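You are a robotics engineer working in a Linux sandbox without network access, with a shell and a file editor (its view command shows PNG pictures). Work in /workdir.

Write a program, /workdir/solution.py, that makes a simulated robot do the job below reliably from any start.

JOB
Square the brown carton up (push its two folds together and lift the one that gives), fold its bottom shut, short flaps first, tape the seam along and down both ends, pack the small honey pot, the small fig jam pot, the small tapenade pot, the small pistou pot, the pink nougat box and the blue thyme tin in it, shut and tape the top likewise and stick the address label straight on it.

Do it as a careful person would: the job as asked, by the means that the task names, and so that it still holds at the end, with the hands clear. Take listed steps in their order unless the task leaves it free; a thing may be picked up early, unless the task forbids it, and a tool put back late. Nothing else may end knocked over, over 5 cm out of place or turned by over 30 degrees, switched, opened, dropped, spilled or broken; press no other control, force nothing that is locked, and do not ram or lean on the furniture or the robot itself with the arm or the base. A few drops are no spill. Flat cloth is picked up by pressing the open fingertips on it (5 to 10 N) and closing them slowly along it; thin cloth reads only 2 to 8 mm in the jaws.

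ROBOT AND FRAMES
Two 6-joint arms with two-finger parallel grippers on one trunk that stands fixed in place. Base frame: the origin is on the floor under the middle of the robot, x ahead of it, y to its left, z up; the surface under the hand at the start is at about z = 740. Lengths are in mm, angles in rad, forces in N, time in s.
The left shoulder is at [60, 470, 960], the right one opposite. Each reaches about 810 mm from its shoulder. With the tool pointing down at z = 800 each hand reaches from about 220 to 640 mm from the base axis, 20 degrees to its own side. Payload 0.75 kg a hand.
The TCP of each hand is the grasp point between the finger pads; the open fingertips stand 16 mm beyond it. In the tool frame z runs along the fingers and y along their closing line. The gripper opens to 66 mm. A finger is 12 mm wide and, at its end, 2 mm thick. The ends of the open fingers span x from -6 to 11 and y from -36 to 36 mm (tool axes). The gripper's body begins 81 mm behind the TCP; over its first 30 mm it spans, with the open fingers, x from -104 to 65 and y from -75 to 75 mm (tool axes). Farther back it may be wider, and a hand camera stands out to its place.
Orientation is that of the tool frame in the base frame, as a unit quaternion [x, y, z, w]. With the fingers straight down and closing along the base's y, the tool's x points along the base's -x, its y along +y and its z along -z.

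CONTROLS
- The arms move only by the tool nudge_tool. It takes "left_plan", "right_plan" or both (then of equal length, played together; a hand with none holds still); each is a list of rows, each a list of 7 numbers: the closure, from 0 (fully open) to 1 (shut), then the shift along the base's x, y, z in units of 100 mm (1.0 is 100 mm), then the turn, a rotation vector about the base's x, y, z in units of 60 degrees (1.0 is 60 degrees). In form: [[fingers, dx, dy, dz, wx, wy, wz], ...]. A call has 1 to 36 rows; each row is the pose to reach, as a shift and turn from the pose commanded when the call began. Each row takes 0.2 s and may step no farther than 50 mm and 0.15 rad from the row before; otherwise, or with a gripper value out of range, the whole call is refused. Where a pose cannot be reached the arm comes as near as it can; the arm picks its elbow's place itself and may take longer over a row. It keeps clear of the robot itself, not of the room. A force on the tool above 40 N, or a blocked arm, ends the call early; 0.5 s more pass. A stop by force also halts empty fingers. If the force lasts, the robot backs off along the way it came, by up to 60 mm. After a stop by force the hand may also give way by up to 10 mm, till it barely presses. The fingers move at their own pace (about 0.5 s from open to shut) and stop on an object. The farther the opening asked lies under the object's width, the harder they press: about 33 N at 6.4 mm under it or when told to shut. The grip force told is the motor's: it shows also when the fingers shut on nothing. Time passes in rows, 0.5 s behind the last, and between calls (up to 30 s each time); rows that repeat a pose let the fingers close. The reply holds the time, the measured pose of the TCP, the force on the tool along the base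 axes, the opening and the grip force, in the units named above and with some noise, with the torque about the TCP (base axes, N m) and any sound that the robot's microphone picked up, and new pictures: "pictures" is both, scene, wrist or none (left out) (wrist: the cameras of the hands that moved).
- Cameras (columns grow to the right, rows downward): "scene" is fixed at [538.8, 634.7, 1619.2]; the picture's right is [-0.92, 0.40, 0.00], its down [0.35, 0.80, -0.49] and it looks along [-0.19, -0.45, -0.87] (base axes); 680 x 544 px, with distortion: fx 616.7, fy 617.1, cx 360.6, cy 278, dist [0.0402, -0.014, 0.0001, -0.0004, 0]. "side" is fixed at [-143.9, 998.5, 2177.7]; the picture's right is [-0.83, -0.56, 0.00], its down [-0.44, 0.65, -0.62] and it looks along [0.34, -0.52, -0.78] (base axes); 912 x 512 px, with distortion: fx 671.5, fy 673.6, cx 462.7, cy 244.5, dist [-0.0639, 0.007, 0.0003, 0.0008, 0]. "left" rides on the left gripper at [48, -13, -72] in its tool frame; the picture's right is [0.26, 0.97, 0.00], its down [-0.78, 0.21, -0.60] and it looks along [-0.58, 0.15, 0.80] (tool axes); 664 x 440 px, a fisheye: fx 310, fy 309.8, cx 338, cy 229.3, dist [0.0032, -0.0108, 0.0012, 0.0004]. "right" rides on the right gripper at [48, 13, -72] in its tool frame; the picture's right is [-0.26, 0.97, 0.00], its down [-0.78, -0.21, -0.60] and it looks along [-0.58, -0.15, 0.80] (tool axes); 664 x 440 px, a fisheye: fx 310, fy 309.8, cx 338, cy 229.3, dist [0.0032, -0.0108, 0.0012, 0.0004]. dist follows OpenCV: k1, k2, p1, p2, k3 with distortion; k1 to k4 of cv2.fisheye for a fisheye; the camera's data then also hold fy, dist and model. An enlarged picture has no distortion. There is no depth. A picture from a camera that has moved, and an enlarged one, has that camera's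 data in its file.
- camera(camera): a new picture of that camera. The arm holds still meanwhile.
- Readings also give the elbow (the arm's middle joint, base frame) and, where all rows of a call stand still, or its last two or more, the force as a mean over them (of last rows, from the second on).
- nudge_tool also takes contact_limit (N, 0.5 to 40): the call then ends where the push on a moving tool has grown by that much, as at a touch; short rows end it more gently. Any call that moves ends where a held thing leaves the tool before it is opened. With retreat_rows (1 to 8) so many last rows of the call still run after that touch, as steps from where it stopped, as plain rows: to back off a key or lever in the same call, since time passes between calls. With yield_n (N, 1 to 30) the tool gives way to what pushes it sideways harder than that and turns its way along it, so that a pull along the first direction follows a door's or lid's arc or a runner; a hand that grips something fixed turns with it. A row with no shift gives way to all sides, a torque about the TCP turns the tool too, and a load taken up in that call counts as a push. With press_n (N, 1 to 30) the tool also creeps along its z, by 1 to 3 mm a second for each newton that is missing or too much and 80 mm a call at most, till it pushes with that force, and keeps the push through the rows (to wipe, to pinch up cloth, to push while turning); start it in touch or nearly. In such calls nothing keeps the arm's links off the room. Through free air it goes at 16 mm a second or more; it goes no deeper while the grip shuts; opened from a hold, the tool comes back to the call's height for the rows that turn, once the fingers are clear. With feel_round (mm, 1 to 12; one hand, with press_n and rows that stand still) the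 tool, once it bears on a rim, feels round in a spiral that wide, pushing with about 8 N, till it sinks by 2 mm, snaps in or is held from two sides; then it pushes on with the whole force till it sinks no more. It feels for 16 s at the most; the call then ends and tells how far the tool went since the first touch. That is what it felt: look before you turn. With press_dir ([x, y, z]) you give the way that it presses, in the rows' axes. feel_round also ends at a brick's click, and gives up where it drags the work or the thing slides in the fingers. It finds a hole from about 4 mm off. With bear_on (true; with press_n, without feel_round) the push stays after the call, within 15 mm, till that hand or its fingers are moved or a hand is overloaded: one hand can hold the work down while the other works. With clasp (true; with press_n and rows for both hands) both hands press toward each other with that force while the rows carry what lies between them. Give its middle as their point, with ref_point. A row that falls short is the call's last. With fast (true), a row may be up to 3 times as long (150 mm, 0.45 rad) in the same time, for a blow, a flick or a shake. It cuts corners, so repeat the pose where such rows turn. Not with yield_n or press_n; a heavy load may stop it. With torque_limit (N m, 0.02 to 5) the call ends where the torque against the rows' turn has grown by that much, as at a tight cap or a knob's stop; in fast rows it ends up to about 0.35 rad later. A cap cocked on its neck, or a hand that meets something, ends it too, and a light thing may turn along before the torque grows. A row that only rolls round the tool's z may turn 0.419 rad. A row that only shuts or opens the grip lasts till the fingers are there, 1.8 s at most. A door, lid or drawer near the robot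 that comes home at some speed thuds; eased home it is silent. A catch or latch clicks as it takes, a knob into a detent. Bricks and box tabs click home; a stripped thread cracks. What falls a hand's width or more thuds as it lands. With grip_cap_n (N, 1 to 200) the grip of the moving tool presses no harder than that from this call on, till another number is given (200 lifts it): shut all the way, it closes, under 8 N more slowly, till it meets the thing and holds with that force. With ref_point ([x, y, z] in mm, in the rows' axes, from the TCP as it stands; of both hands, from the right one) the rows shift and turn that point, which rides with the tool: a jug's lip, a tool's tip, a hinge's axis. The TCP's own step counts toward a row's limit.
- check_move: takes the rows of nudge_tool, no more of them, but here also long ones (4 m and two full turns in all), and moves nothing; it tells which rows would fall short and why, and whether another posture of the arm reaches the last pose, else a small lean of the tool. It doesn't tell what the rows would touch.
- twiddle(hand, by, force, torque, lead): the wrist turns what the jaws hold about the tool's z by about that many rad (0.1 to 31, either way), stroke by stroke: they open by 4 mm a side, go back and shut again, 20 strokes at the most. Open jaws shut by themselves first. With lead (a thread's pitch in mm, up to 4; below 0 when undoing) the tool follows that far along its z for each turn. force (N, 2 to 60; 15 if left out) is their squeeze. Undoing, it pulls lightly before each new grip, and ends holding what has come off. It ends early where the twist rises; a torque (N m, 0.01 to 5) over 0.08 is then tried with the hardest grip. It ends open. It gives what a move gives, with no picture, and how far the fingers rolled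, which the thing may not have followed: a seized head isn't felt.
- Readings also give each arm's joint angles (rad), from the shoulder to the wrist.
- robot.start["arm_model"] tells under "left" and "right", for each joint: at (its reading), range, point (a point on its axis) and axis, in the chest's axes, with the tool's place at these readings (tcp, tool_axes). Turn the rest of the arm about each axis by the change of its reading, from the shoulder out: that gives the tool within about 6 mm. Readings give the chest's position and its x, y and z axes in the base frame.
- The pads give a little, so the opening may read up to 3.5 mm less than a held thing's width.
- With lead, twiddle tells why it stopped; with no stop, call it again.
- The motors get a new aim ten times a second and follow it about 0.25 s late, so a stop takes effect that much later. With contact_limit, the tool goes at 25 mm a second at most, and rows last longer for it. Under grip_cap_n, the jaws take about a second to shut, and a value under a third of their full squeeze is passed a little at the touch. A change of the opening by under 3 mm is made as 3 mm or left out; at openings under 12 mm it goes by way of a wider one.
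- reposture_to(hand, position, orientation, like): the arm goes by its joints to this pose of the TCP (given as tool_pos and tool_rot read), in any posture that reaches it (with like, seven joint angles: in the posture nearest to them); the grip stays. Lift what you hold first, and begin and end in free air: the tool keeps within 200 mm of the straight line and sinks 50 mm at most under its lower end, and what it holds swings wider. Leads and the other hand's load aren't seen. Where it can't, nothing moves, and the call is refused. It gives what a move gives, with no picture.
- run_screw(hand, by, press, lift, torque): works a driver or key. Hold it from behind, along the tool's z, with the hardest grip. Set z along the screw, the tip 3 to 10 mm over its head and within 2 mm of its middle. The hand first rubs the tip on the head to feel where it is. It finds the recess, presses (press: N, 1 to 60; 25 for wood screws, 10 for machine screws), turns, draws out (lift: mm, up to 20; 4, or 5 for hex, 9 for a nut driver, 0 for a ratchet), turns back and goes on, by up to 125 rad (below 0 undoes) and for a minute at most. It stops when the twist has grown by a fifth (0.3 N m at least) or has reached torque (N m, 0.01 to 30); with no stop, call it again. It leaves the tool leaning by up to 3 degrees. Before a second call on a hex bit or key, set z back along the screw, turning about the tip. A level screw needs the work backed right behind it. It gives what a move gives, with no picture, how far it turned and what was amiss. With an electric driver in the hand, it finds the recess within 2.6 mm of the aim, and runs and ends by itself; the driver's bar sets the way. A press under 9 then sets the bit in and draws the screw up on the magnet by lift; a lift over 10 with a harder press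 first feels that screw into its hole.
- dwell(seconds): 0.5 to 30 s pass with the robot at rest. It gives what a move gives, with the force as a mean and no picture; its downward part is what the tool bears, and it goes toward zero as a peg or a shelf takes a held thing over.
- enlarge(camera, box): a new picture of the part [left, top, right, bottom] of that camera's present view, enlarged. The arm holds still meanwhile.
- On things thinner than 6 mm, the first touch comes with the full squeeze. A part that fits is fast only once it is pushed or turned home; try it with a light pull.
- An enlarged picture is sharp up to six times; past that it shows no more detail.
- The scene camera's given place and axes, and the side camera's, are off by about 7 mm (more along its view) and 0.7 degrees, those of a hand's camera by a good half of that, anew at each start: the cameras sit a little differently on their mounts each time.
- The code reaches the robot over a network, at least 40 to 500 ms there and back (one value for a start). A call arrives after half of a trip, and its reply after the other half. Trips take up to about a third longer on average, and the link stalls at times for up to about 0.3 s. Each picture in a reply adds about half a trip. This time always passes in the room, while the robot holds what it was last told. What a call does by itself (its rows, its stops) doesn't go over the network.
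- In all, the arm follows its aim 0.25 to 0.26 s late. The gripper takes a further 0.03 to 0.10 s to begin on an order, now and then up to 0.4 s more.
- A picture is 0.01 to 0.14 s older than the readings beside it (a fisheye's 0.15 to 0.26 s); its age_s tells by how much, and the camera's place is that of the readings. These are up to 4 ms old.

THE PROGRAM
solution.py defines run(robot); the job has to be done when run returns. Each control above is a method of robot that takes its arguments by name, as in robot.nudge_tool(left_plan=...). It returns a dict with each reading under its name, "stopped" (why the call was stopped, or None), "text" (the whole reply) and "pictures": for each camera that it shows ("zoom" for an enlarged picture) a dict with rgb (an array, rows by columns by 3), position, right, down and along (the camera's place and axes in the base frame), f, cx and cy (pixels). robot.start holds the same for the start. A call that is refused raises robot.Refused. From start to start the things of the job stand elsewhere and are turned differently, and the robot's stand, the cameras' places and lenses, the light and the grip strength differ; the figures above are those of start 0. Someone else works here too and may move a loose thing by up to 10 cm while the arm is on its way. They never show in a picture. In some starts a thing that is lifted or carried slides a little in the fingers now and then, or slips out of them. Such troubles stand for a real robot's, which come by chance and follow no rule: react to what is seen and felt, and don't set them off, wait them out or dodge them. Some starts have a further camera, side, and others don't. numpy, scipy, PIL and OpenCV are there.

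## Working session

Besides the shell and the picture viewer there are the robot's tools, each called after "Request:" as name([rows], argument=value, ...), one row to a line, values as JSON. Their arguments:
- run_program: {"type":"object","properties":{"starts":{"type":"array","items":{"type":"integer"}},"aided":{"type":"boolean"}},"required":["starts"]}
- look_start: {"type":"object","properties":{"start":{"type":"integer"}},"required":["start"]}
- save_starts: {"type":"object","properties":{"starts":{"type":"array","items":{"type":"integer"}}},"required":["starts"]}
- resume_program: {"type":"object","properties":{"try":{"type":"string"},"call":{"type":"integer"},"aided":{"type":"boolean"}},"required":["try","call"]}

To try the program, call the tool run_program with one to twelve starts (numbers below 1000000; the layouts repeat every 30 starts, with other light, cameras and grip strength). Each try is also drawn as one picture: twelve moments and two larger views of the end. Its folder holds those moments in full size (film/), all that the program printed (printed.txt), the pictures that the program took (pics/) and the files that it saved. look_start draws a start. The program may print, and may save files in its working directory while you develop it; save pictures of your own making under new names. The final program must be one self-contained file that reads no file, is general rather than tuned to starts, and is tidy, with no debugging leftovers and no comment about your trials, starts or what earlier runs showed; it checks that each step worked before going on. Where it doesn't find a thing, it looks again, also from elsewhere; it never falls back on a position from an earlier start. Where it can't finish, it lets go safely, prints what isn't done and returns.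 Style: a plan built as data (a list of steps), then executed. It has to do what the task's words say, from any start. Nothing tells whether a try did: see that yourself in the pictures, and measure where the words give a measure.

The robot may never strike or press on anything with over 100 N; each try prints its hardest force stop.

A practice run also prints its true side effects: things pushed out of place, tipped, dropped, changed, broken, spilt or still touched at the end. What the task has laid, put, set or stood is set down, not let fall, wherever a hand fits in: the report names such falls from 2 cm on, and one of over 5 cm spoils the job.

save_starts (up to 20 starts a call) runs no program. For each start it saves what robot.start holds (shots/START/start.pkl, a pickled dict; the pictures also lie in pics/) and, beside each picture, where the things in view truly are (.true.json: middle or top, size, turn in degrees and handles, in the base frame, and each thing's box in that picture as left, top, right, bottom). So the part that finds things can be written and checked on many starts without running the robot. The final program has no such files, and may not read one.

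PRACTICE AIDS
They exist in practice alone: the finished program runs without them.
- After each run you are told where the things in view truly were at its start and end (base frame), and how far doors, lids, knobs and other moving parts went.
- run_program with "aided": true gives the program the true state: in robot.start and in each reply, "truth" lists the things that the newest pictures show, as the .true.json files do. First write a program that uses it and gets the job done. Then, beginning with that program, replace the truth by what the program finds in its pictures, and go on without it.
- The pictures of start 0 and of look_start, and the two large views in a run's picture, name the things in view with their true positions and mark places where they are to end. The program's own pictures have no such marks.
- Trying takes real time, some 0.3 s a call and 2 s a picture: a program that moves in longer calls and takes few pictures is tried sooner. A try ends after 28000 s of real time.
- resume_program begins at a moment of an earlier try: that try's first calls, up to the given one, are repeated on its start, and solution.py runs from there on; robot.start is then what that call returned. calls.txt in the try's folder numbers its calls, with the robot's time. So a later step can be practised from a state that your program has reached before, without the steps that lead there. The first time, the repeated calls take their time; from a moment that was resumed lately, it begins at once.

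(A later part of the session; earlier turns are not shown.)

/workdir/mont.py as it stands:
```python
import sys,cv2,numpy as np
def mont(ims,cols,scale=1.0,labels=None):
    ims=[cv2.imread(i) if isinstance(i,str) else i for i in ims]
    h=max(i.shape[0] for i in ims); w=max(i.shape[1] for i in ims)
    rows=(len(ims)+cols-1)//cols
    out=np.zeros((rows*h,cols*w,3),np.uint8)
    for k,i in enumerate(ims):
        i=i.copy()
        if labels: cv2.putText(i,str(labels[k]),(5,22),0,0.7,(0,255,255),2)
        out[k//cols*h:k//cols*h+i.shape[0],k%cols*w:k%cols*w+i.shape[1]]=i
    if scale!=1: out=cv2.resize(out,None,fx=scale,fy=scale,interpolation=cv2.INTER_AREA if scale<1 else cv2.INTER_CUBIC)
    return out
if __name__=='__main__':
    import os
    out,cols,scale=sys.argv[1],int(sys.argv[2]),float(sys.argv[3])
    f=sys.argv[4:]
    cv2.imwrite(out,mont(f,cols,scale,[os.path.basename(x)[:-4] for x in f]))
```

```bash
cd /workdir && cat exp/h2.py exp/h3.py exp/e31.py exp/e29.py
```

```text
def tip_plan(k,middle,axes,contact,across):
    """carton k goes to (middle, axes); contact in its frame; across = unit vector in its frame toward the left hand"""
    half=abs(across@V(LONG,WIDE,0))+1; a0=k.axes@across; a1=axes@across; yaw=wrap(heading(a1)-heading(a0))
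    turn=np.degrees(logm(rot(Z,-yaw)@axes@k.axes.T)@a0)
    corners=np.vstack([box_skin(b,500) for b in Carton(np.zeros(3),EYE3,k.flaps.values(),k.lower).boxes()])
    end=max((k.axes,axes),key=lambda A:abs(A[2,2])); eye=-Z*np.sign(end[2,2])
    def H(t,up=0,out=0,f=0):
        A=rot(Z,yaw*t)@rot(a0,turn*t)@k.axes; m=k.middle+(middle-k.middle)*t; m[2]=TABLE+up-(corners@A[2]).min()
        a=A@across; p=m+A@contact; x=A@eye; b=11*x[2]
        return dict(left=(*tip_at(p+(half+out)*a,aim(-cos(b)*a-sin(b)*x,x),0,(3.5,0,16)),np.r_[-f*a,0,0,0]),
                    right=(*tip_at(p-(half+out)*a,aim(cos(11)*a-sin(11)*Z,-Z),1,(3.5,0,16)),np.r_[f*a,0,0,0]))
    return H
def tip(g,k,middle,axes,contact,across,f=10):
    H=tip_plan(k,middle,axes,contact,across); way=[H(0,0,0,f)]+[H(t,15,0,f) for t in np.linspace(0,1,10)]+[H(1,0,0,f)]
    g.things['carton']=k.boxes()
    for h in HANDS: g.go(**{h:(None,None,way[0][h][2])}); g.travel(h,H(0,15,25)[h],*[w[h] for w in way])
    g.things.pop('carton')
    g.go(**H(0,0,3),step=10); g.go(**way[0]); g.P('clasp')
    for part in (way[1:2],way[2:7],way[7:11],way[11:]): g.go(**{h:[w[h] for w in part] for h in HANDS},step=12,turn=5); g.P()
    g.go(**H(1)); g.go(**H(1,15,25),step=10); g.P('off')
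    k.middle,k.axes=H(1)['right'][0]*0+middle,axes; g.things['carton']=k.boxes()
def shove(g,k,h,to,yaw=0,z=20):
    s=SIDE[h]; y0=heading(k.axes[:,0]); m0=k.middle.copy()
    def H(t,out=0,up=0):
        A=rot(Z,y0+(yaw-y0)*min(1,2*t)); m=m0+(V(*to,m0[2])-m0)*t
        return tip_at(m+A@V(0,s*(WIDE+CARD+out),z+up),A@aim(V(0,-s*cos(30),-sin(30)),-Z),0,(-2,0,16))
    g.go(**{h:(None,None,0)}); g.travel(h,H(0,25,25),H(0),H(1)); g.things.pop('carton')
    g.go(**{h:[H(0,5),H(.25),H(.5),H(1)]},step=10); g.P('shoved'); g.go(**{h:H(1,25,25)})
    k.middle,k.axes=V(*to,m0[2]),rot(Z,yaw); g.things['carton']=k.boxes()
def mark(g,k,**f): k.flaps.update(f); g.things['carton']=k.boxes()
def top_short(g,k):
    def H(h,a,off=3,s=65):
        name='far' if h=='left' else 'near'; o,A=k.flap(name,a); out=k.flap(name,0)[1][:,2]; side=k.axes[:,1]*SIDE[h]
        t=np.interp(a,[0,60,112],[0,8,8] if h=='left' else [35,38,32]); lean=np.interp(a,[0,45,80],[25,18,7] if h=='left' else [20,15,7]); e=np.interp(a,[0,45,80],[20,10,-7] if h=='left' else [-20,-10,-7])
        up=cos(t)*(cos(lean)*Z+sin(lean)*side)+sin(t)*out
        return tip_at(o+s*A[:,1]+off*A[:,2]+e*side,aim(-up,-out),1,(9 if a<t+45 else 4,0,16))
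    B=lambda *a:{h:H(h,*a) for h in HANDS}; W=lambda A,*o:{h:[H(h,a,*o) for a in A] for h in HANDS}
    for h in HANDS: g.go(**{h:(None,None,1)}); g.travel(h,H(h,0,14,105 if h=='left' else 80),*W((0,60,112))[h])
    g.things.pop('carton')
    g.go(**B(0,14),step=10); g.P()
    for A in((0,15,30),(45,60,75),(90,100),(112,)): g.go(**W(A),step=8,hold=1); g.P()
    g.go(**W((100,90,75,60,48)),step=10); g.P(); g.go(**B(40,25,85)); mark(g,k,far=58,near=58); g.P()
def long_flaps(g,k,tilt,most,flip):
    c=k.at(0,0,RIM); Q=k.axes; P=g.P
    H=lambda z,y=-22: tip_at(c+Q@V(0,y-max(0,z-65)*.5,z),Q@rot(X,max(0,z-50)*.3)@aim(-Z,-Y),0)
    g.go(right=(None,None,0)); g.travel('right',H(120),H(0)); g.go(right=[H(90),H(65)]); g.go(right=H(-10),step=10); P(); mark(g,k,far=96,near=96)
    R0=aim(sin(tilt)*X-cos(tilt)*Z,flip*Z)
    def Rp(h,a,back=0,grip=1):
        o,A=k.flap(h,a); R=Q@rot(X,a*SIDE[h])@R0; return tip_at(o+70*A[:,1]-78*Q[:,0]-back*R[:,2],R,grip,(3.5,0,16))
    g.travel('left',Rp('left',0,65),*[Rp('left',a) for a in(0,40,most)])
    g.go(left=[Rp('left',0,55,.5),Rp('left',0,0,.5)]); g.go(left=Rp('left',0),hold=2); print('gap',g.arms['left'].gap)
    g.go(left=[Rp('left',a) for a in np.linspace(0,most,6)[1:]],step=10); P(); rest=.58*(most-9)
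    g.go(left=[Rp('left',a) for a in(most-15,rest)],step=10); g.go(left=Rp('left',rest,0,.6),hold=2); mark(g,k,left=rest); g.go(left=Rp('left',rest,65,.6)); P()
    L=lambda y,z,x=-10: tip_at(c+Q@V(x,y,z),Q@aim(-sin(60)*Y-cos(60)*Z,Z),0)
    g.travel('left',L(130,110),L(60,70),L(-15,0))
    g.go(right=[H(5),H(65),H(90),H(120)]); P()
    g.travel('right',Rp('right',0,65),*[Rp('right',a) for a in(0,40,most)])
    g.go(right=[Rp('right',0,55,.5),Rp('right',0,0,.5)]); g.go(right=Rp('right',0),hold=2); print('gap',g.arms['right'].gap)
    g.go(right=[Rp('right',a) for a in np.linspace(0,most,6)[1:]],step=10); P(); mark(g,k,right=most); z=FLAP*cos(most)
    g.go(left=[L(85,100,15),L(55,z+32,15)]); P()
    g.go(left=[L(20,z+18,15),L(-25,z+12,15)],step=10); P()
    g.go(left=L(-25,z-4,15),step=8); P()
    g.go(right=Rp('right',most,0,.85),hold=2); g.go(right=[Rp('right',most,38,.85),(Rp('right',most,38)[0]+V(-8,-25,50),None)]); P()
    for z in (0,-10): g.go(left=L(-15,z,15),step=5,hold=1); P()
    mark(g,k,left=90,right=90,far=90,near=90)

GRIP=aim(-cos(20)*Z-sin(20)*X,-X); GUN_HOLD=V(-198,33.5,-5); GO=V(581.5,-450.5,769)
held=lambda o,G,grip=None:(o+G@GUN_HOLD,G@GRIP,grip)
def GW(th,ph,yaw,dz=0,dy=0,dx=-10):
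    G=rot(Z,yaw)@rot(Y,ph)@rot(X,th); z=740-(GUN_RIM@G.T)[:,2].min()+dz
    return held(V(GO[0]+dx,GO[1]+dy,z),G)
ROLL=[(0,0,0),(8,3,0),(16,6,0),(30,10,-3),(45,15,-6),(60,22,-10),(70,30,-14)]
def take_gun(g):
    p,R,_=held(GO,EYE3); g.travel('right',(p+90*Z,R),(p,R)); g.things.pop('gun')
    g.go(right=[(p+50*Z,R,.3),(p,R,.3)],step=15); g.go(right=(p,R,1),hold=3)
    a=g.arms['right']; a.cargo=(np.vstack([box_skin(b) for b in GUN_BOXES])-GUN_HOLD)@GRIP
    g.go(right=[GW(*r) for r in ROLL[1:]],step=10,turn=4); a.load=(.4,GRIP.T@V(85,15,-3))
    g.go(right=GW(75,35,-14,100),step=10,hold=2)
def put_gun(g):
    a=g.arms['right']
    g.go(right=[GW(85,40,-5,200,200),GW(75,35,-14,100),GW(70,30,-14,25)],step=15)
    g.go(right=GW(70,30,-14),step=6); a.load=None
    g.go(right=[GW(*r) for r in ROLL[-2::-1]],step=10,turn=4)
    g.go(right=(None,None,.3),hold=2); a.cargo=np.zeros((0,3)); g.shift('right',90*Z)
    g.things['gun']=[(GO+c_,R_,h_) for c_,R_,h_ in GUN_BOXES]
def tape(g,k,near=38,down=50,dy=-6):
    TOP=RIM+2; END=LONG+2; c=k.at(0,0,RIM); P=g.P
    def T(x,z,ph,fx=0,fz=0,slid=0):
        G=k.axes@rot(Y,ph)@rot(X,90); r=-G@(GUN_HOLD-slid*X); F=k.axes@V(fx,0,fz); M=np.cross(r,F)/1000
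        t=(M+np.cross(G@V(85,15,0),3.9*Z)/1000)@G[:,2]; th=4*t
        return k.at(x,dy,z)-r,G@rot(Z,th)@GRIP,None,np.r_[F,M]
    RL=aim(-sin(60)*Y-cos(60)*Z,Z)
    L=lambda y,z,x=-10,f=0,fx=0: (*tip_at(c+V(x,y,z),RL,0),V(fx,0,-f,0,0,0))
    g.go(left=[L(-15,3,15,2),L(-15,3,-10,2),L(-15,3,-10,18,2)],step=8); g.P()
    g.go(right=[T(END+40,TOP+40,70),T(END+22,TOP-45,100)],step=20,turn=4)
    g.go(right=[T(END+12,TOP-45,100),T(END+12,TOP-45,100,-6)],step=5,turn=3)
    for z in(-25,-5): g.go(right=T(END+12,TOP+z,100,-6),step=5)
    g.go(right=[T(END-2,TOP-5,100),T(END-10,TOP+22,100)],step=5,turn=3); P()
    g.go(right=[T(END-14,TOP+12,100),T(END-16,TOP+12,100,0,-8)],step=4)
    g.go(right=T(60,TOP+12,100,-1,-8),step=6)
    g.go(left=[L(-15,10),L(10,14),L(58,14,0),L(58,3,0,14)],step=8); g.P()
    g.go(right=T(-93,TOP+12,100,-1,-8),step=8)
    g.go(right=[T(-93,TOP+13,100),T(-93,TOP+14,70),T(-93,TOP+14,near)],step=10,turn=5,left=L(58,3,0,20,-2))
    g.go(right=[T(-112,TOP+14,near),T(-125,TOP+3,near),T(-125,TOP-10,near)],step=5)
    g.go(right=[T(-119,TOP-10,near),T(-119,TOP-10,near,6)],step=5,turn=3)
    for z in(-30,-down): g.go(right=T(-119,TOP+z,near,6),step=5)
    for x,ph,f in ((-119,48,4),(-121,56,4),(-124,64,4)): g.go(right=T(x,TOP-down,ph,f),step=8,turn=4)
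    g.go(right=[T(-150,TOP-down+5,64),T(-170,TOP+40,64)],step=8,turn=4); P()
    g.go(left=[(None,None,0,NO_PUSH),L(100,55)])
def tip_plan(k,middle,axes,contact,across):
    """carton k goes to (middle, axes); contact in its frame; across = unit vector in its frame toward the left hand"""
    half=abs(across@V(LONG,WIDE,0))+1; a0=k.axes@across; a1=axes@across; yaw=wrap(heading(a1)-heading(a0))
    turn=np.degrees(logm(rot(Z,-yaw)@axes@k.axes.T)@a0)
    corners=np.vstack([box_skin(b,500) for b in Carton(np.zeros(3),EYE3,k.flaps.values(),k.lower).boxes()])
    end=max((k.axes,axes),key=lambda A:abs(A[2,2])); eye=-Z*np.sign(end[2,2])
    def H(t,up=0,out=0,f=0):
        A=rot(Z,yaw*t)@rot(a0,turn*t)@k.axes; m=k.middle+(middle-k.middle)*t; m[2]=TABLE+up-(corners@A[2]).min()
        a=A@across; p=m+A@contact; x=A@eye; b=11*x[2]
        return dict(left=(*tip_at(p+(half+out)*a,aim(-cos(b)*a-sin(b)*x,x),0,(3.5,0,16)),np.r_[-f*a,0,0,0]),
                    right=(*tip_at(p-(half+out)*a,aim(cos(11)*a-sin(11)*Z,-Z),1,(3.5,0,16)),np.r_[f*a,0,0,0]))
    return H
def tip(g,k,middle,axes,contact,across,f=10):
    H=tip_plan(k,middle,axes,contact,across); way=[H(0,0,0,f)]+[H(t,15,0,f) for t in np.linspace(0,1,10)]+[H(1,0,0,f)]
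    g.things['carton']=k.boxes()
    for h in HANDS: g.go(**{h:(None,None,way[0][h][2])}); g.travel(h,H(0,15,25)[h],*[w[h] for w in way])
    g.things.pop('carton')
    g.go(**H(0,0,3),step=10); g.go(**way[0]); g.P('clasp')
    for part in (way[1:2],way[2:7],way[7:11],way[11:]): g.go(**{h:[w[h] for w in part] for h in HANDS},step=12,turn=5); g.P()
    g.go(**H(1)); g.go(**H(1,15,25),step=10); g.P('off')
    k.middle,k.axes=H(1)['right'][0]*0+middle,axes; g.things['carton']=k.boxes()
def shove(g,k,h,to,yaw=0,z=20):
    s=SIDE[h]; y0=heading(k.axes[:,0]); m0=k.middle.copy()
    def H(t,out=0,up=0):
        A=rot(Z,y0+(yaw-y0)*min(1,2*t)); m=m0+(V(*to,m0[2])-m0)*t
        return tip_at(m+A@V(0,s*(WIDE+CARD+out),z+up),A@aim(V(0,-s*cos(30),-sin(30)),-Z),0,(-2,0,16))
    g.go(**{h:(None,None,0)}); g.travel(h,H(0,25,25),H(0),H(1)); g.things.pop('carton')
    g.go(**{h:[H(0,5),H(.25),H(.5),H(1)]},step=10); g.P('shoved'); g.go(**{h:H(1,25,25)})
    k.middle,k.axes=V(*to,m0[2]),rot(Z,yaw); g.things['carton']=k.boxes()
def mark(g,k,**f): k.flaps.update(f); g.things['carton']=k.boxes()
def top_short(g,k):
    def H(h,a,off=3,s=65):
        name='far' if h=='left' else 'near'; o,A=k.flap(name,a); out=k.flap(name,0)[1][:,2]; side=k.axes[:,1]*SIDE[h]
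        t=np.interp(a,[0,60,112],[0,8,8] if h=='left' else [35,38,32]); lean=np.interp(a,[0,45,80],[25,18,7] if h=='left' else [20,15,7]); e=np.interp(a,[0,45,80],[20,10,-7] if h=='left' else [-20,-10,-7])
        up=cos(t)*(cos(lean)*Z+sin(lean)*side)+sin(t)*out
        return tip_at(o+s*A[:,1]+off*A[:,2]+e*side,aim(-up,-out),1,(9 if a<t+45 else 4,0,16))
    B=lambda *a:{h:H(h,*a) for h in HANDS}; W=lambda A,*o:{h:[H(h,a,*o) for a in A] for h in HANDS}
    for h in HANDS: g.go(**{h:(None,None,1)}); g.travel(h,H(h,0,14,105 if h=='left' else 80),*W((0,60,112))[h])
    g.things.pop('carton')
    g.go(**B(0,14),step=10); g.P()
    for A in((0,15,30),(45,60,75),(90,100),(112,)): g.go(**W(A),step=8,hold=1); g.P()
    g.go(**W((100,90,75,60,48)),step=10); g.P(); g.go(**B(40,25,85)); mark(g,k,far=58,near=58); g.P()
def long_flaps(g,k,tilt,most,flip):
    c=k.at(0,0,RIM); Q=k.axes; P=g.P
    H=lambda z,y=-22: tip_at(c+Q@V(0,y-max(0,z-65)*.5,z),Q@rot(X,max(0,z-50)*.3)@aim(-Z,-Y),0)
    g.go(right=(None,None,0)); g.travel('right',H(120),H(0)); g.go(right=[H(90),H(65)]); g.go(right=H(-10),step=10); P(); mark(g,k,far=96,near=96)
    R0=aim(sin(tilt)*X-cos(tilt)*Z,flip*Z)
    def Rp(h,a,back=0,grip=1):
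        o,A=k.flap(h,a); R=Q@rot(X,a*SIDE[h])@R0; return tip_at(o+70*A[:,1]-78*Q[:,0]-back*R[:,2],R,grip,(3.5,0,16))
    g.travel('left',Rp('left',0,65),*[Rp('left',a) for a in(0,40,most)])
    g.go(left=[Rp('left',0,55,.5),Rp('left',0,0,.5)]); g.go(left=Rp('left',0),hold=2); print('gap',g.arms['left'].gap)
    g.go(left=[Rp('left',a) for a in np.linspace(0,most,6)[1:]],step=10); P(); rest=.58*(most-9)
    g.go(left=[Rp('left',a) for a in(most-15,rest)],step=10); g.go(left=Rp('left',rest,0,.6),hold=2); mark(g,k,left=rest); g.go(left=Rp('left',rest,65,.6)); P()
    L=lambda y,z,x=-10: tip_at(c+Q@V(x,y,z),Q@aim(-sin(60)*Y-cos(60)*Z,Z),0)
    g.travel('left',L(130,110),L(60,70),L(-15,0))
    g.go(right=[H(5),H(65),H(90),H(120)]); P()
    g.travel('right',Rp('right',0,65),*[Rp('right',a) for a in(0,40,most)])
    g.go(right=[Rp('right',0,55,.5),Rp('right',0,0,.5)]); g.go(right=Rp('right',0),hold=2); print('gap',g.arms['right'].gap)
    g.go(right=[Rp('right',a) for a in np.linspace(0,most,6)[1:]],step=10); P(); mark(g,k,right=most); z=FLAP*cos(most)
    g.go(left=[L(85,100,15),L(55,z+32,15)]); P()
    g.go(left=[L(20,z+18,15),L(-25,z+12,15)],step=10); P()
    g.go(left=L(-25,z-4,15),step=8); P()
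    g.go(right=Rp('right',most,0,.85),hold=2); g.go(right=[Rp('right',most,38,.85),(Rp('right',most,38)[0]+V(-8,-25,50),None)]); P()
    for z in (0,-10): g.go(left=L(-15,z,15),step=5,hold=1); P()
    mark(g,k,left=90,right=90,far=90,near=90)

GRIP=aim(-cos(20)*Z-sin(20)*X,-X); GUN_HOLD=V(-198,33.5,-5); GO=V(581.5,-450.5,769)
held=lambda o,G,grip=None:(o+G@GUN_HOLD,G@GRIP,grip)
def GW(th,ph,yaw,dz=0,dy=0,dx=-10):
    G=rot(Z,yaw)@rot(Y,ph)@rot(X,th); z=740-(GUN_RIM@G.T)[:,2].min()+dz
    return held(V(GO[0]+dx,GO[1]+dy,z),G)
ROLL=[(0,0,0),(8,3,0),(16,6,0),(30,10,-3),(45,15,-6),(60,22,-10),(70,30,-14)]
def take_gun(g):
    p,R,_=held(GO,EYE3); g.travel('right',(p+90*Z,R),(p,R)); g.things.pop('gun')
    g.go(right=[(p+50*Z,R,.3),(p,R,.3)],step=15); g.go(right=(p,R,1),hold=3)
    a=g.arms['right']; a.cargo=(np.vstack([box_skin(b) for b in GUN_BOXES])-GUN_HOLD)@GRIP
    g.go(right=[GW(*r) for r in ROLL[1:]],step=10,turn=4); a.load=(.4,GRIP.T@V(85,15,-3))
    g.go(right=GW(75,35,-14,100),step=10,hold=2)
def put_gun(g):
    a=g.arms['right']
    g.go(right=[GW(85,40,-5,200,200),GW(75,35,-14,100),GW(70,30,-14,25)],step=15)
    g.go(right=GW(70,30,-14),step=6); a.load=None
    g.go(right=[GW(*r) for r in ROLL[-2::-1]],step=10,turn=4)
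    g.go(right=(None,None,.3),hold=2); a.cargo=np.zeros((0,3)); g.shift('right',90*Z)
    g.things['gun']=[(GO+c_,R_,h_) for c_,R_,h_ in GUN_BOXES]
def tape(g,k,near=38,down=50,dy=-6):
    TOP=RIM+2; END=LONG+2; c=k.at(0,0,RIM); P=g.P
    def T(x,z,ph,fx=0,fz=0,slid=0):
        G=k.axes@rot(Y,ph)@rot(X,90); r=-G@(GUN_HOLD-slid*X); F=k.axes@V(fx,0,fz); M=np.cross(r,F)/1000
        t=(M+np.cross(G@V(85,15,0),3.9*Z)/1000)@G[:,2]; th=4*t
        return k.at(x,dy,z)-r,G@rot(Z,th)@GRIP,None,np.r_[F,M]
    RL=aim(-sin(60)*Y-cos(60)*Z,Z)
    L=lambda y,z,x=-10,f=0,fx=0: (*tip_at(c+V(x,y,z),RL,0),V(fx,0,-f,0,0,0))
    g.go(left=[L(-15,3,15,2),L(-15,3,-10,2),L(-15,3,-10,18,2)],step=8); g.P()
    g.go(right=[T(END+40,TOP+40,70),T(END+22,TOP-45,100)],step=20,turn=4)
    g.go(right=[T(END+12,TOP-45,100),T(END+12,TOP-45,100,-6)],step=5,turn=3)
    for z in(-25,-5): g.go(right=T(END+12,TOP+z,100,-6),step=5)
    g.go(right=[T(END-2,TOP-5,100),T(END-10,TOP+22,100)],step=5,turn=3); P()
    g.go(right=[T(END-14,TOP+12,100),T(END-16,TOP+12,100,0,-8)],step=4)
    g.go(right=T(60,TOP+12,100,-1,-8),step=6)
    g.go(left=[L(-15,10),L(10,14),L(58,14,0),L(58,3,0,14)],step=8); g.P()
    g.go(right=T(-93,TOP+12,100,-1,-8),step=8)
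    g.go(right=[T(-93,TOP+13,100),T(-93,TOP+14,70),T(-93,TOP+14,near)],step=10,turn=5,left=L(58,3,0,20,-2))
    g.go(right=[T(-112,TOP+14,near),T(-125,TOP+3,near),T(-125,TOP-10,near)],step=5)
    g.go(right=[T(-119,TOP-10,near),T(-119,TOP-10,near,6)],step=5,turn=3)
    for z in(-30,-down): g.go(right=T(-119,TOP+z,near,6),step=5)
    for x,ph,f in ((-119,48,4),(-121,56,4),(-124,64,4)): g.go(right=T(x,TOP-down,ph,f),step=8,turn=4)
    g.go(right=[T(-150,TOP-down+5,64),T(-170,TOP+40,64)],step=8,turn=4); P()
    g.go(left=[(None,None,0,NO_PUSH),L(100,55)])
def run(robot):
    g=Dev(robot); k=Carton(V(398.5,74,787),rot(Z,0),(57,57,0,0),90); mark(g,k); g.things['card']=[box((680,-400,740),(900,500,1100))]
    g.travel('right',tip_at(V(330,-260,980),aim(-Z+.4*Y,-Y)))
    shove(g,k,'left',(398.5,-28)); g.save('atB')
    long_flaps(g,k,60,61,-1); g.shot('scene',k.middle,200); g.save('shut')
    take_gun(g); tape(g,k,42,48); g.shot('scene',k.middle,200); g.shot('side',k.middle,200); put_gun(g); g.save('taped')
def tip_plan(k,middle,axes,contact,across):
    """carton k goes to (middle, axes); contact in its frame; across = unit vector in its frame toward the left hand"""
    half=abs(across@V(LONG,WIDE,0))+1; a0=k.axes@across; a1=axes@across; yaw=wrap(heading(a1)-heading(a0))
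    turn=np.degrees(logm(rot(Z,-yaw)@axes@k.axes.T)@a0)
    corners=np.vstack([box_skin(b,500) for b in Carton(np.zeros(3),EYE3,k.flaps.values(),k.lower).boxes()])
    end=max((k.axes,axes),key=lambda A:abs(A[2,2])); eye=-Z*np.sign(end[2,2])
    def H(t,up=0,out=0,f=0):
        A=rot(Z,yaw*t)@rot(a0,turn*t)@k.axes; m=k.middle+(middle-k.middle)*t; m[2]=TABLE+up-(corners@A[2]).min()
        a=A@across; p=m+A@contact; x=A@eye; b=11*x[2]
        return dict(left=(*tip_at(p+(half+out)*a,aim(-cos(b)*a-sin(b)*x,x),0,(3.5,0,16)),np.r_[-f*a,0,0,0]),
                    right=(*tip_at(p-(half+out)*a,aim(cos(11)*a-sin(11)*Z,-Z),1,(3.5,0,16)),np.r_[f*a,0,0,0]))
    return H
def tip(g,k,middle,axes,contact,across,f=10):
    H=tip_plan(k,middle,axes,contact,across); way=[H(0,0,0,f)]+[H(t,15,0,f) for t in np.linspace(0,1,10)]+[H(1,0,0,f)]
    g.things['carton']=k.boxes()
    for h in HANDS: g.go(**{h:(None,None,way[0][h][2])}); g.travel(h,H(0,15,25)[h],*[w[h] for w in way])
    g.things.pop('carton')
    g.go(**H(0,0,3),step=10); g.go(**way[0]); g.P('clasp')
    for part in (way[1:2],way[2:7],way[7:11],way[11:]): g.go(**{h:[w[h] for w in part] for h in HANDS},step=12,turn=5); g.P()
    g.go(**H(1)); g.go(**H(1,15,25),step=10); g.P('off')
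    k.middle,k.axes=H(1)['right'][0]*0+middle,axes; g.things['carton']=k.boxes()
def run(robot):
    g=Dev(robot)
    k=Carton(V(401.5,-45,881),rot(Z,-1)@rot(Y,180),(0,0,0,0),90)
    tip(g,k,V(390,0,847),rot(Y,90),V(-40,0,-15),Y); g.save('lying'); g.shot('scene',k.middle,200)
    tip(g,k,V(392,28,789),EYE3,V(-45,0,30),Y); g.shot('scene',k.middle,200); g.save('upright')
```

```bash
cd /workdir && cat exp/e30.py exp/e21.py; cat runs/058_start3/printed.txt | cut -c1-220; ls runs/058_start3 runs/058_start3/pics; cat dry2.py mv.py
```

```text
def tip_plan(k,middle,axes,contact,across):
    """carton k goes to (middle, axes); contact in its frame; across = unit vector in its frame toward the left hand"""
    half=abs(across@V(LONG,WIDE,0))+1; a0=k.axes@across; a1=axes@across; yaw=wrap(heading(a1)-heading(a0))
    turn=np.degrees(logm(rot(Z,-yaw)@axes@k.axes.T)@a0)
    corners=np.vstack([box_skin(b,500) for b in Carton(np.zeros(3),EYE3,k.flaps.values(),k.lower).boxes()])
    end=max((k.axes,axes),key=lambda A:abs(A[2,2])); eye=-Z*np.sign(end[2,2])
    def H(t,up=0,out=0,f=0):
        A=rot(Z,yaw*t)@rot(a0,turn*t)@k.axes; m=k.middle+(middle-k.middle)*t; m[2]=TABLE+up-(corners@A[2]).min()
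        a=A@across; p=m+A@contact; x=A@eye; b=11*x[2]
        return dict(left=(*tip_at(p+(half+out)*a,aim(-cos(b)*a-sin(b)*x,x),0,(3.5,0,16)),np.r_[-f*a,0,0,0]),
                    right=(*tip_at(p-(half+out)*a,aim(cos(11)*a-sin(11)*Z,-Z),1,(3.5,0,16)),np.r_[f*a,0,0,0]))
    return H
def tip(g,k,middle,axes,contact,across,f=10):
    H=tip_plan(k,middle,axes,contact,across); way=[H(0,0,0,f)]+[H(t,15,0,f) for t in np.linspace(0,1,10)]+[H(1,0,0,f)]
    g.things['carton']=k.boxes()
    for h in HANDS: g.go(**{h:(None,None,way[0][h][2])}); g.travel(h,H(0,15,25)[h],*[w[h] for w in way])
    g.things.pop('carton')
    g.go(**H(0,0,3),step=10); g.go(**way[0]); g.P('clasp')
    for part in (way[1:2],way[2:7],way[7:11],way[11:]): g.go(**{h:[w[h] for w in part] for h in HANDS},step=12,turn=5); g.P()
    g.go(**H(1)); g.go(**H(1,15,25),step=10); g.P('off')
    k.middle,k.axes=H(1)['right'][0]*0+middle,axes; g.things['carton']=k.boxes()
def shove(g,k,h,to,yaw=0,z=20):
    s=SIDE[h]; y0=heading(k.axes[:,0]); m0=k.middle.copy()
    def H(t,out=0,up=0):
        A=rot(Z,y0+(yaw-y0)*min(1,2*t)); m=m0+(V(*to,m0[2])-m0)*t
        return tip_at(m+A@V(0,s*(WIDE+CARD+out),z+up),A@aim(V(0,-s*cos(30),-sin(30)),-Z),0,(-2,0,16))
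    g.go(**{h:(None,None,0)}); g.travel(h,H(0,25,25),H(0),H(1)); g.things.pop('carton')
    g.go(**{h:[H(0,5),H(.25),H(.5),H(1)]},step=10); g.P('shoved'); g.go(**{h:H(1,25,25)})
    k.middle,k.axes=V(*to,m0[2]),rot(Z,yaw); g.things['carton']=k.boxes()
SIZES={'pink nougat box':(70,40,28),'blue thyme tin':(62,45,34)}
SLOTS=[('small honey pot',65,-31,[(342,21,-8)]),('small fig jam pot',65,31,[(30,24,4)]),('small tapenade pot',7,-33,[(150,-18,12)]),('small pistou pot',7,33,[(210,-18,-12)]),('pink nougat box',-62,-27,[(180,9,12),(0,-30,-10)]),('blue thyme tin',-62,27,[(180,9,-12),(0,-30,10)])]
def run(robot):
    g=Dev(robot); a=g.arms['left']; seen={}
    k=Carton(V(398,26.5,787),rot(Z,1),(0,0,0,0),90); g.things['carton']=k.boxes(); g.things.pop('goods')
    G={'small honey pot':(395,328),'small fig jam pot':(307,326),'small tapenade pot':(393,410),'small pistou pot':(305,408),'pink nougat box':(392,492),'blue thyme tin':(304,490)}
    shape=lambda n,p,yaw:box(-V(*SIZES.get(n,(44,44,42)))*(.5,.5,0),V(*SIZES.get(n,(44,44,42)))*(.5,.5,1),p,rot(Z,yaw))
    for n,p in G.items(): g.things[n]=[shape(n,V(*p,748),91)]
    g.travel('left',tip_at(V(350,330,960),DOWN))
    shove(g,k,'right',(398,75))
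    def see():
        g.cam('scene'); T=g.truth()
        if 'brown carton back wall' in T and not DRY:
            f,b=V(*T['brown carton']['centre']),V(*T['brown carton back wall']['centre']); k.middle=(f+b)/2; k.axes=rot(Z,T['brown carton']['yaw']+.8); g.things['carton']=k.boxes(); print('carton',k.middle,T['brown carton']['yaw'])
    def T(n):
        t=g.truth().get(n,{}); return t.get('centre'),t.get('yaw'),t.get('tilt')
    g.save('station')
    for n,x,y,opts in SLOTS:
        see()
        size=SIZES.get(n,(49,49,42)); hold=V(14*(n in SIZES),0,size[2]-18); gap=lambda more:max(0,1-(size[1]+more)/66)
        W=lambda p,A,Rg,up=0:tip_at(p+A@hold+up*Z,A@Rg,None,(3.5,0,16))
        p0=V(*G[n],748); p1=k.at(x,y,-39.5); g.things.pop(n); u1=np.clip((p0[1]-270)/(p0[1]-p1[1]),0,.5)
        def way(A,Rg): return [W(p0,A,Rg,60),W(p0,A,Rg),W(p0,A,Rg,60)]+[W(p0+(p1-p0)*t,rot(Z,wrap(heading(k.axes[:,0])-heading(A[:,0]))*t)@A,Rg,205) for t in np.linspace(u1,1,4)]+[W(p1,k.axes,Rg)]
        def score(o):
            try: w=way(*o[:2]); Q=a.follow(w,a.posture_for(w))
            except Trouble: return -99
            return -(np.maximum(0,.5-V(np.minimum(Q-LIMITS[:,0],LIMITS[:,1]-Q).min(),abs(Q[:,4]).min(),Q[:,2].min()-.5,1.6-abs(np.diff(Q,axis=0)).max(),a.room(Q[1:2],g.obstacles('left'),66).min()/20))**2).sum()-abs(wrap(heading(o[0][:,0])))/20000-.03*o[2]
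        o=max(((rot(Z,t),rot(Z,yaw)@aim(-Z,X)@rot(Y,pitch)@rot(X,side),i) for i,(yaw,pitch,side) in enumerate(opts) for t in ((91,271) if n in SIZES else range(0,360,20))),key=score); A,Rg,_=o; w=way(A,Rg); print('DRY',n,heading(A[:,0]),o[2],score(o))
        g.go(left=(None,None,gap(17))); g.travel('left',*w)
        g.go(left=W(p0,A,Rg,30),step=15); g.settle('left'); g.go(left=w[1],step=8)
        g.go(left=(None,None,1),hold=5,limits=dict(grip_cap_n=12)); print(n,'gap',a.gap,g.last['left_grasp_force'],T(n))
        a.cargo=(box_skin(shape(n,p0,heading(A[:,0])),15)-w[1][0])@w[1][1]; a.load=(.1,V(0,0,16))
        P=(a.skin(a.joints(*w[-1][:2],a.q)[None],size[1]+8)[0]-k.middle)@k.axes; P=P[P[:,2]<RIM+FLAP]; via=-k.axes@((P.min(0)+P.max(0))/2*(1,1,0)); print('DRY via',via)
        Wk=lambda p,up=0:W(p,k.axes,Rg,up)
        g.go(left=[*w[2:6],Wk(p1+via,205)],step=25); print('  up',T(n),a.gap); g.settle('left')
        g.go(left=[Wk(p1+via,56),Wk(p1,50),Wk(p1,10)],step=12); g.go(left=Wk(p1),step=4); print('  down',g.lag('left'),T(n),'want',p1)
        a.cargo=np.zeros((0,3)); a.load=None
        g.go(left=(None,None,gap(9)),hold=3)
        g.go(left=[Wk(p1,40),Wk(p1+via,56),Wk(p1+via,205)],step=15); g.P(str(T(n)))
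    g.cam('left'); g.shot('scene',k.middle,200); g.go(left=(None,None),limits=dict(grip_cap_n=200)); see(); g.m['k']=k.__dict__; g.save('packed')
def gun(g):
    t=g.truth().get('red tape gun')
    if t:
        p,R=g.arms['right'].pose(); print('    gun',t['centre'],t['yaw'],t['tilt'],'handle',R.T@(V(*t['handles'][0])-p),'centre',R.T@(V(*t['centre'])-p),'F',g.force('right'),g.arms['right'].gap)
    for n,t in g.truth().items():
        if 'tape' in n and 'tapen' not in n and 'gun' not in n: print('   ',t)
def run(robot):
    g=Dev(robot); P=g.P
    k=Carton(V(401.5,-52,881),EYE3,(66,66,0,0)); c=k.at(0,0,RIM)
    def upd(**f): k.flaps.update(f); g.things['carton']=k.boxes()
    upd()
    RH=aim(-Z,-Y)
    H=lambda z,y=-22: tip_at(c+V(0,y,z),rot(X,max(0,z-100)*.5)@RH,0)
    g.travel('right',H(120),H(0)); g.go(right=[H(100),H(60)]); g.go(right=H(-10),step=10); P(); upd(far=96,near=96)
    R0=aim(sin(75)*X-cos(75)*Z,Z)
    def Rp(h,a,back=0,grip=1):
        o,A=k.flap(h,a); R=rot(X,a*SIDE[h])@R0; return tip_at(o+70*A[:,1]-78*X-back*R[:,2],R,grip)
    g.travel('left',Rp('left',0,65),*[Rp('left',a) for a in(0,40,78)])
    g.go(left=[Rp('left',0,55,.5),Rp('left',0,0,.5)]); g.go(left=Rp('left',0),hold=2)
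    g.go(left=[Rp('left',a) for a in(15,30,45,60,82)],step=10); P()
    g.go(left=[Rp('left',a) for a in(60,42)],step=10); g.go(left=Rp('left',42,0,.6),hold=2); upd(left=40); g.go(left=Rp('left',42,65,.6)); P()
    RL=aim(-sin(60)*Y-cos(60)*Z,Z)
    L=lambda y,z,x=15: tip_at(c+V(x,y,z),RL,0)
    g.travel('left',L(130,110),L(60,70),L(-15,0))
    g.go(right=[H(5,-22),H(100,-22),H(120,-22)]); P()
    g.travel('right',Rp('right',0,65),*[Rp('right',a) for a in(0,40,78)])
    g.go(right=[Rp('right',0,55,.5),Rp('right',0,0,.5)]); g.go(right=Rp('right',0),hold=2); P()
    g.go(right=[Rp('right',a) for a in(15,30,45,60,82)],step=10); P(); upd(right=80)
    g.go(left=[L(75,90),L(50,62)]); P('','scene')
    g.go(left=[L(20,45),L(-15,26)],step=10); P()
    g.go(left=L(-15,12),step=8); P()
    g.go(right=Rp('right',80,0,.85),hold=2); g.go(right=Rp('right',80,65,.85)); P()
    for z in (0,-10): g.go(left=L(-15,z),step=5,hold=1); P()
    upd(left=90,right=90,far=90,near=90)
    g.shot('scene',c,170); g.m['k']=k.__dict__; g.save('shut')
    o=V(581.5,-450.5,769); held=lambda o,G,grip=None:(o+G@GUN_HOLD,G@DOWN,grip)
    p,R,_=held(o,EYE3); g.travel('right',(p+90*Z,R),(p,R)); g.things.pop('gun')
    g.go(right=[(p+50*Z,R,.3),(p,R,.3)],step=15); g.go(right=(p,R,1),hold=3); gun(g)
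    a=g.arms['right']; a.cargo=(np.vstack([box_skin(b) for b in GUN_BOXES])-GUN_HOLD)@DOWN
    def W(th,ph,yaw,dz=0,dy=0):
        G=rot(Z,yaw)@rot(Y,ph)@rot(X,th); z=740-(GUN_RIM@G.T)[:,2].min()+dz
        return held(V(o[0]-10,o[1]+dy,z),G)
    g.go(right=[W(8,3,0),W(16,6,0),W(30,10,-3),W(45,15,-6),W(60,22,-10),W(70,30,-14)],step=10,turn=4)
    a.load=(.4,V(-75,15,5))
    g.go(right=W(75,35,-14,100),step=10,hold=2); P('','scene'); gun(g); g.save('gun')
#305 shoved [ 1  4 -2] [ 1  1 -1] [396.0, 73.0, 787.0] 0.0 90 Bf=90 Bl=90 Br=90 Tf=1 Tl=57 Tr=57 Wr=88
SAVED atB 306
#310  [0 0 0] [1 1 5] [396.0, 73.0, 787.0] 0.0 90 Bb=90 Br=90 Tf=1 Tl=92 Tr=92 Wb=92
gap 2.6
#316  [0 4 0] [1 1 4] [395.0, 73.0, 787.0] 1.0 90 Bb=90 Tf=60 Tl=93 Tr=92 Wb=92 Wl=88
#319  [ 1 -2  1] [1 1 4] [395.0, 72.0, 787.0] 1.0 90 Bb=90 Br=90 Tf=29 Tl=93 Tr=93 Wb=92
#324  [-4 -1  2] [ 2 -1  1] [395.0, 72.0, 787.0] 1.0 90 Tf=27 Tl=88 Tr=82 Wb=92 Wl=88 Wr=88
gap 2.6
#329  [-2 -1  3] [ 0  8 31] [432.0, 98.0, 787.0] -11.0 90 Bl=90 Tb=22 Tf=20 Tl=84 Tr=84 Wb=90 Wl=90
#330  [0 0 5] [ 1 13 29] [432.0, 98.0, 787.0] -11.0 90 Bl=90 Tb=27 Tf=26 Tl=85 Tr=85 Wb=90 Wl=90
#331  [1 0 4] [-1  8  8] [419.0, 74.0, 787.0] -9.0 90 Bl=90 Tb=52 Tf=44 Tl=88 Tr=88 Wb=90 Wl=90
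#332  [ 2 -3 18] [0 6 7] [420.0, 72.0, 787.0] -9.0 90 Bl=90 Tb=51 Tf=45 Tl=88 Tr=88 Wb=90 Wl=90
#334  [ 1 -5 16] [0 1 1] [420.0, 72.0, 787.0] -8.0 90 Tb=53 Tf=47 Tl=88 Tr=88 Wb=90 Wl=90 Wr=90
#335  [ 4 -4 16] [0 0 2] [419.0, 71.0, 787.0] -8.0 90 Br=90 Tb=81 Tf=80 Tl=89 Tr=89 Wb=90 Wr=90
#336  [ 3 -5 14] [0 0 2] [419.0, 71.0, 787.0] -8.0 90 Br=90 Tb=90 Tf=88 Tl=90 Tr=90 Wb=90 Wr=90
SAVED shut 337
#343  [ 2 -2  0] [ 0 -2  1] [419.0, 71.0, 787.0] -8.0 90 Bl=90 Tb=90 Tf=88 Tl=90 Tr=90 Wb=90
   #345 ['heard: rip']
#348  [ 1 -2  0] [-1  0 -1] [418.0, 72.0, 787.0] -8.0 90 Bl=90 Tb=90 Tf=88 Tl=90 Tr=90 Wb=90
   #350 ['heard: rip']
#351  [5 0 0] [-1  1 -3] [418.0, 72.0, 787.0] -8.0 90 Bf=90 Bl=90 Tb=90 Tf=90 Tl=90 Tr=90
   #352 ['heard: rip, rip, rip']
   #355 ['heard: rip']
   #356 ['heard: rip']
   #358 ['heard: rip']
   #361 ['heard: rip']
#361  [ 6 -1  0] [-1 -1  2] [419.0, 72.0, 787.0] -8.0 90 Bf=90 Bl=90 Tb=90 Tf=90 Tl=90 Tr=90
   #365 ['heard: snap']
SAVED taped 370
runs/058_start3:
calls.txt
film
film.png
pics
printed.txt
solution.py
states.pkl

runs/058_start3/pics:
410_zoom.json
410_zoom.png
438_zoom.json
438_zoom.png
439_zoom.json
439_zoom.png
# dry run of solution.py on a kinematic mock
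import os,sys,pickle,io,contextlib
src=open('solution.py').read(); os.makedirs('/tmp/dry',exist_ok=True); s0=pickle.load(open('shots/3/start.pkl','rb')); os.chdir('/tmp/dry')
exec(compile(src,'/workdir/solution.py','exec')); DRY=True
class Mock:
    Refused=ValueError
    def __init__(m):
        m.start=dict(s0); S=STATE or {}; m.start['truth']=S.get('seen') or []; m.t=0; m.a={h:Arm(h) for h in HANDS}
        if 'arms' in S: m.c={h:S['arms'][h]['command'] for h in HANDS}; near={h:S['arms'][h]['q'] for h in HANDS}
        elif S: m.c=dict(S['cmd']); near=S.get('joints',{h:V(0,0,0,0,1,0) for h in HANDS})
        else: m.c={h:(V(*s0[h+'_tool_pos']),Rotation.from_quat(s0[h+'_tool_rot']).as_matrix()) for h in HANDS}; near={h:V(0,0,0,0,1,0) for h in HANDS}
        m.q={h:m.a[h].read_joints(*m.c[h],near[h]) for h in HANDS}; m.g={h:66 for h in HANDS}; m.start.update(m.r())
    def r(m,**k):
        o={'stopped':None,'text':'','clock':m.t,'truth':m.start['truth'],'pictures':{**s0['pictures'],'zoom':s0['pictures']['scene']}}
        for h in HANDS:
            q=2*m.q[h]-m.a[h].lead(m.q[h]); p,R=m.a[h].read_pose(q)
            o.update({h+'_tool_pos':p,h+'_tool_rot':Rotation.from_matrix(R).as_quat(),h+'_joint angles':np.insert(q,2,0),h+'_ft_force':[0,0,0],h+'_ft_torque':[0,0,0],h+'_finger_gap':m.g[h],h+'_grasp_force':0})
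        return o
    def nudge_tool(m,**k):
        for h in HANDS:
            if h+'_plan' in k:
                p,R=m.c[h]
                for w in k[h+'_plan']:
                    c=(p+100*V(*w[1:4]),expm(np.radians(60)*V(*w[4:]))@R)
                    if norm(c[0]-m.c[h][0])>50 or norm(logm(c[1]@m.c[h][1].T))>.15: print('DRY REFUSED row too long',h,c[0])
                    m.c[h]=c; m.q[h]=m.a[h].read_joints(*m.c[h],m.q[h]); m.g[h]=66*(1-w[0])
        m.t+=.7+.2*len(k.get('left_plan') or k['right_plan']); return m.r()
    def reposture_to(m,hand,position,orientation,like):
        m.c[hand]=(V(*position),Rotation.from_quat(orientation).as_matrix()); m.q[hand]=m.a[hand].read_joints(*m.c[hand],np.delete(like,2)); m.t+=3; return m.r()
    def __getattr__(m,n): return lambda **k:m.r()
b=io.StringIO()
try:
    with contextlib.redirect_stdout(b): M=Mock(); run(M)
    print('dry ok, %.0f s'%M.t)
except Exception:
    import traceback; print(traceback.format_exc()[-900:])
print('\n'.join(l[l.find('DRY')+4:][:170] for l in b.getvalue().split('\n') if 'DRY' in l)[:4500])
# usage: mv.py RUN(last|number) cols scale pattern...   -> v/a.png
import sys,glob,os,cv2
from mont import mont
run=sys.argv[1]
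d=sorted(glob.glob('runs/*'),key=lambda x:int(os.path.basename(x).split('_')[0]))
d=d[-1] if run=='last' else [x for x in d if int(os.path.basename(x).split('_')[0])==int(run)][0]
f=[]
for p in sys.argv[4:]:
    f+=sorted(glob.glob(f'{d}/pics/{p}.png'))+sorted(glob.glob(f'{d}/{p}.png'))+sorted(glob.glob(f'{d}/{p}.jpg'))
if os.path.exists('v/a.png'): os.remove('v/a.png')
m=mont(f,int(sys.argv[2]),float(sys.argv[3]),[os.path.basename(x)[:-4] for x in f]); cv2.imwrite('v/a.png',m); print(d,len(f),m.shape)
```

```bash
cd /workdir && python3 mv.py 58 3 0.8 '*zoom' && ls runs/058_start3/film && cat runs/058_start3/calls.txt | tail -75 | cut -c1-100 | head -40
```

```text
runs/058_start3 3 (436, 2189, 3)
00_616s.png
01_651s.png
02_651s.png
03_688s.png
04_688s.png
05_724s.png
06_724s.png
07_763s.png
08_763s.png
09_803s.png
10_803s.png
11_829s.png
296 642.4 s nudge_tool
297 645.4 s nudge_tool
298 646.7 s nudge_tool
299 648.5 s reposture_to
300 650.5 s reposture_to
301 652.0 s nudge_tool
302 655.3 s reposture_to
303 657.8 s reposture_to
304 659.3 s reposture_to
305 663.6 s nudge_tool
306 664.9 s nudge_tool
307 666.4 s nudge_tool
308 668.2 s reposture_to
309 669.9 s nudge_tool
310 672.4 s nudge_tool
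311 677.1 s reposture_to
312 679.0 s reposture_to
313 680.6 s reposture_to
314 682.3 s nudge_tool
315 684.0 s nudge_tool
316 688.0 s nudge_tool
317 690.1 s nudge_tool
318 691.8 s nudge_tool
319 693.3 s nudge_tool
320 696.7 s reposture_to
321 699.0 s reposture_to
322 700.6 s reposture_to
323 701.9 s reposture_to
324 704.3 s nudge_tool
325 706.9 s reposture_to
326 709.0 s reposture_to
327 710.7 s nudge_tool
328 712.4 s nudge_tool
329 716.4 s nudge_tool
330 718.3 s nudge_tool
331 721.0 s nudge_tool
332 722.3 s nudge_tool
333 724.4 s nudge_tool
334 726.3 s nudge_tool
335 729.3 s nudge_tool
```

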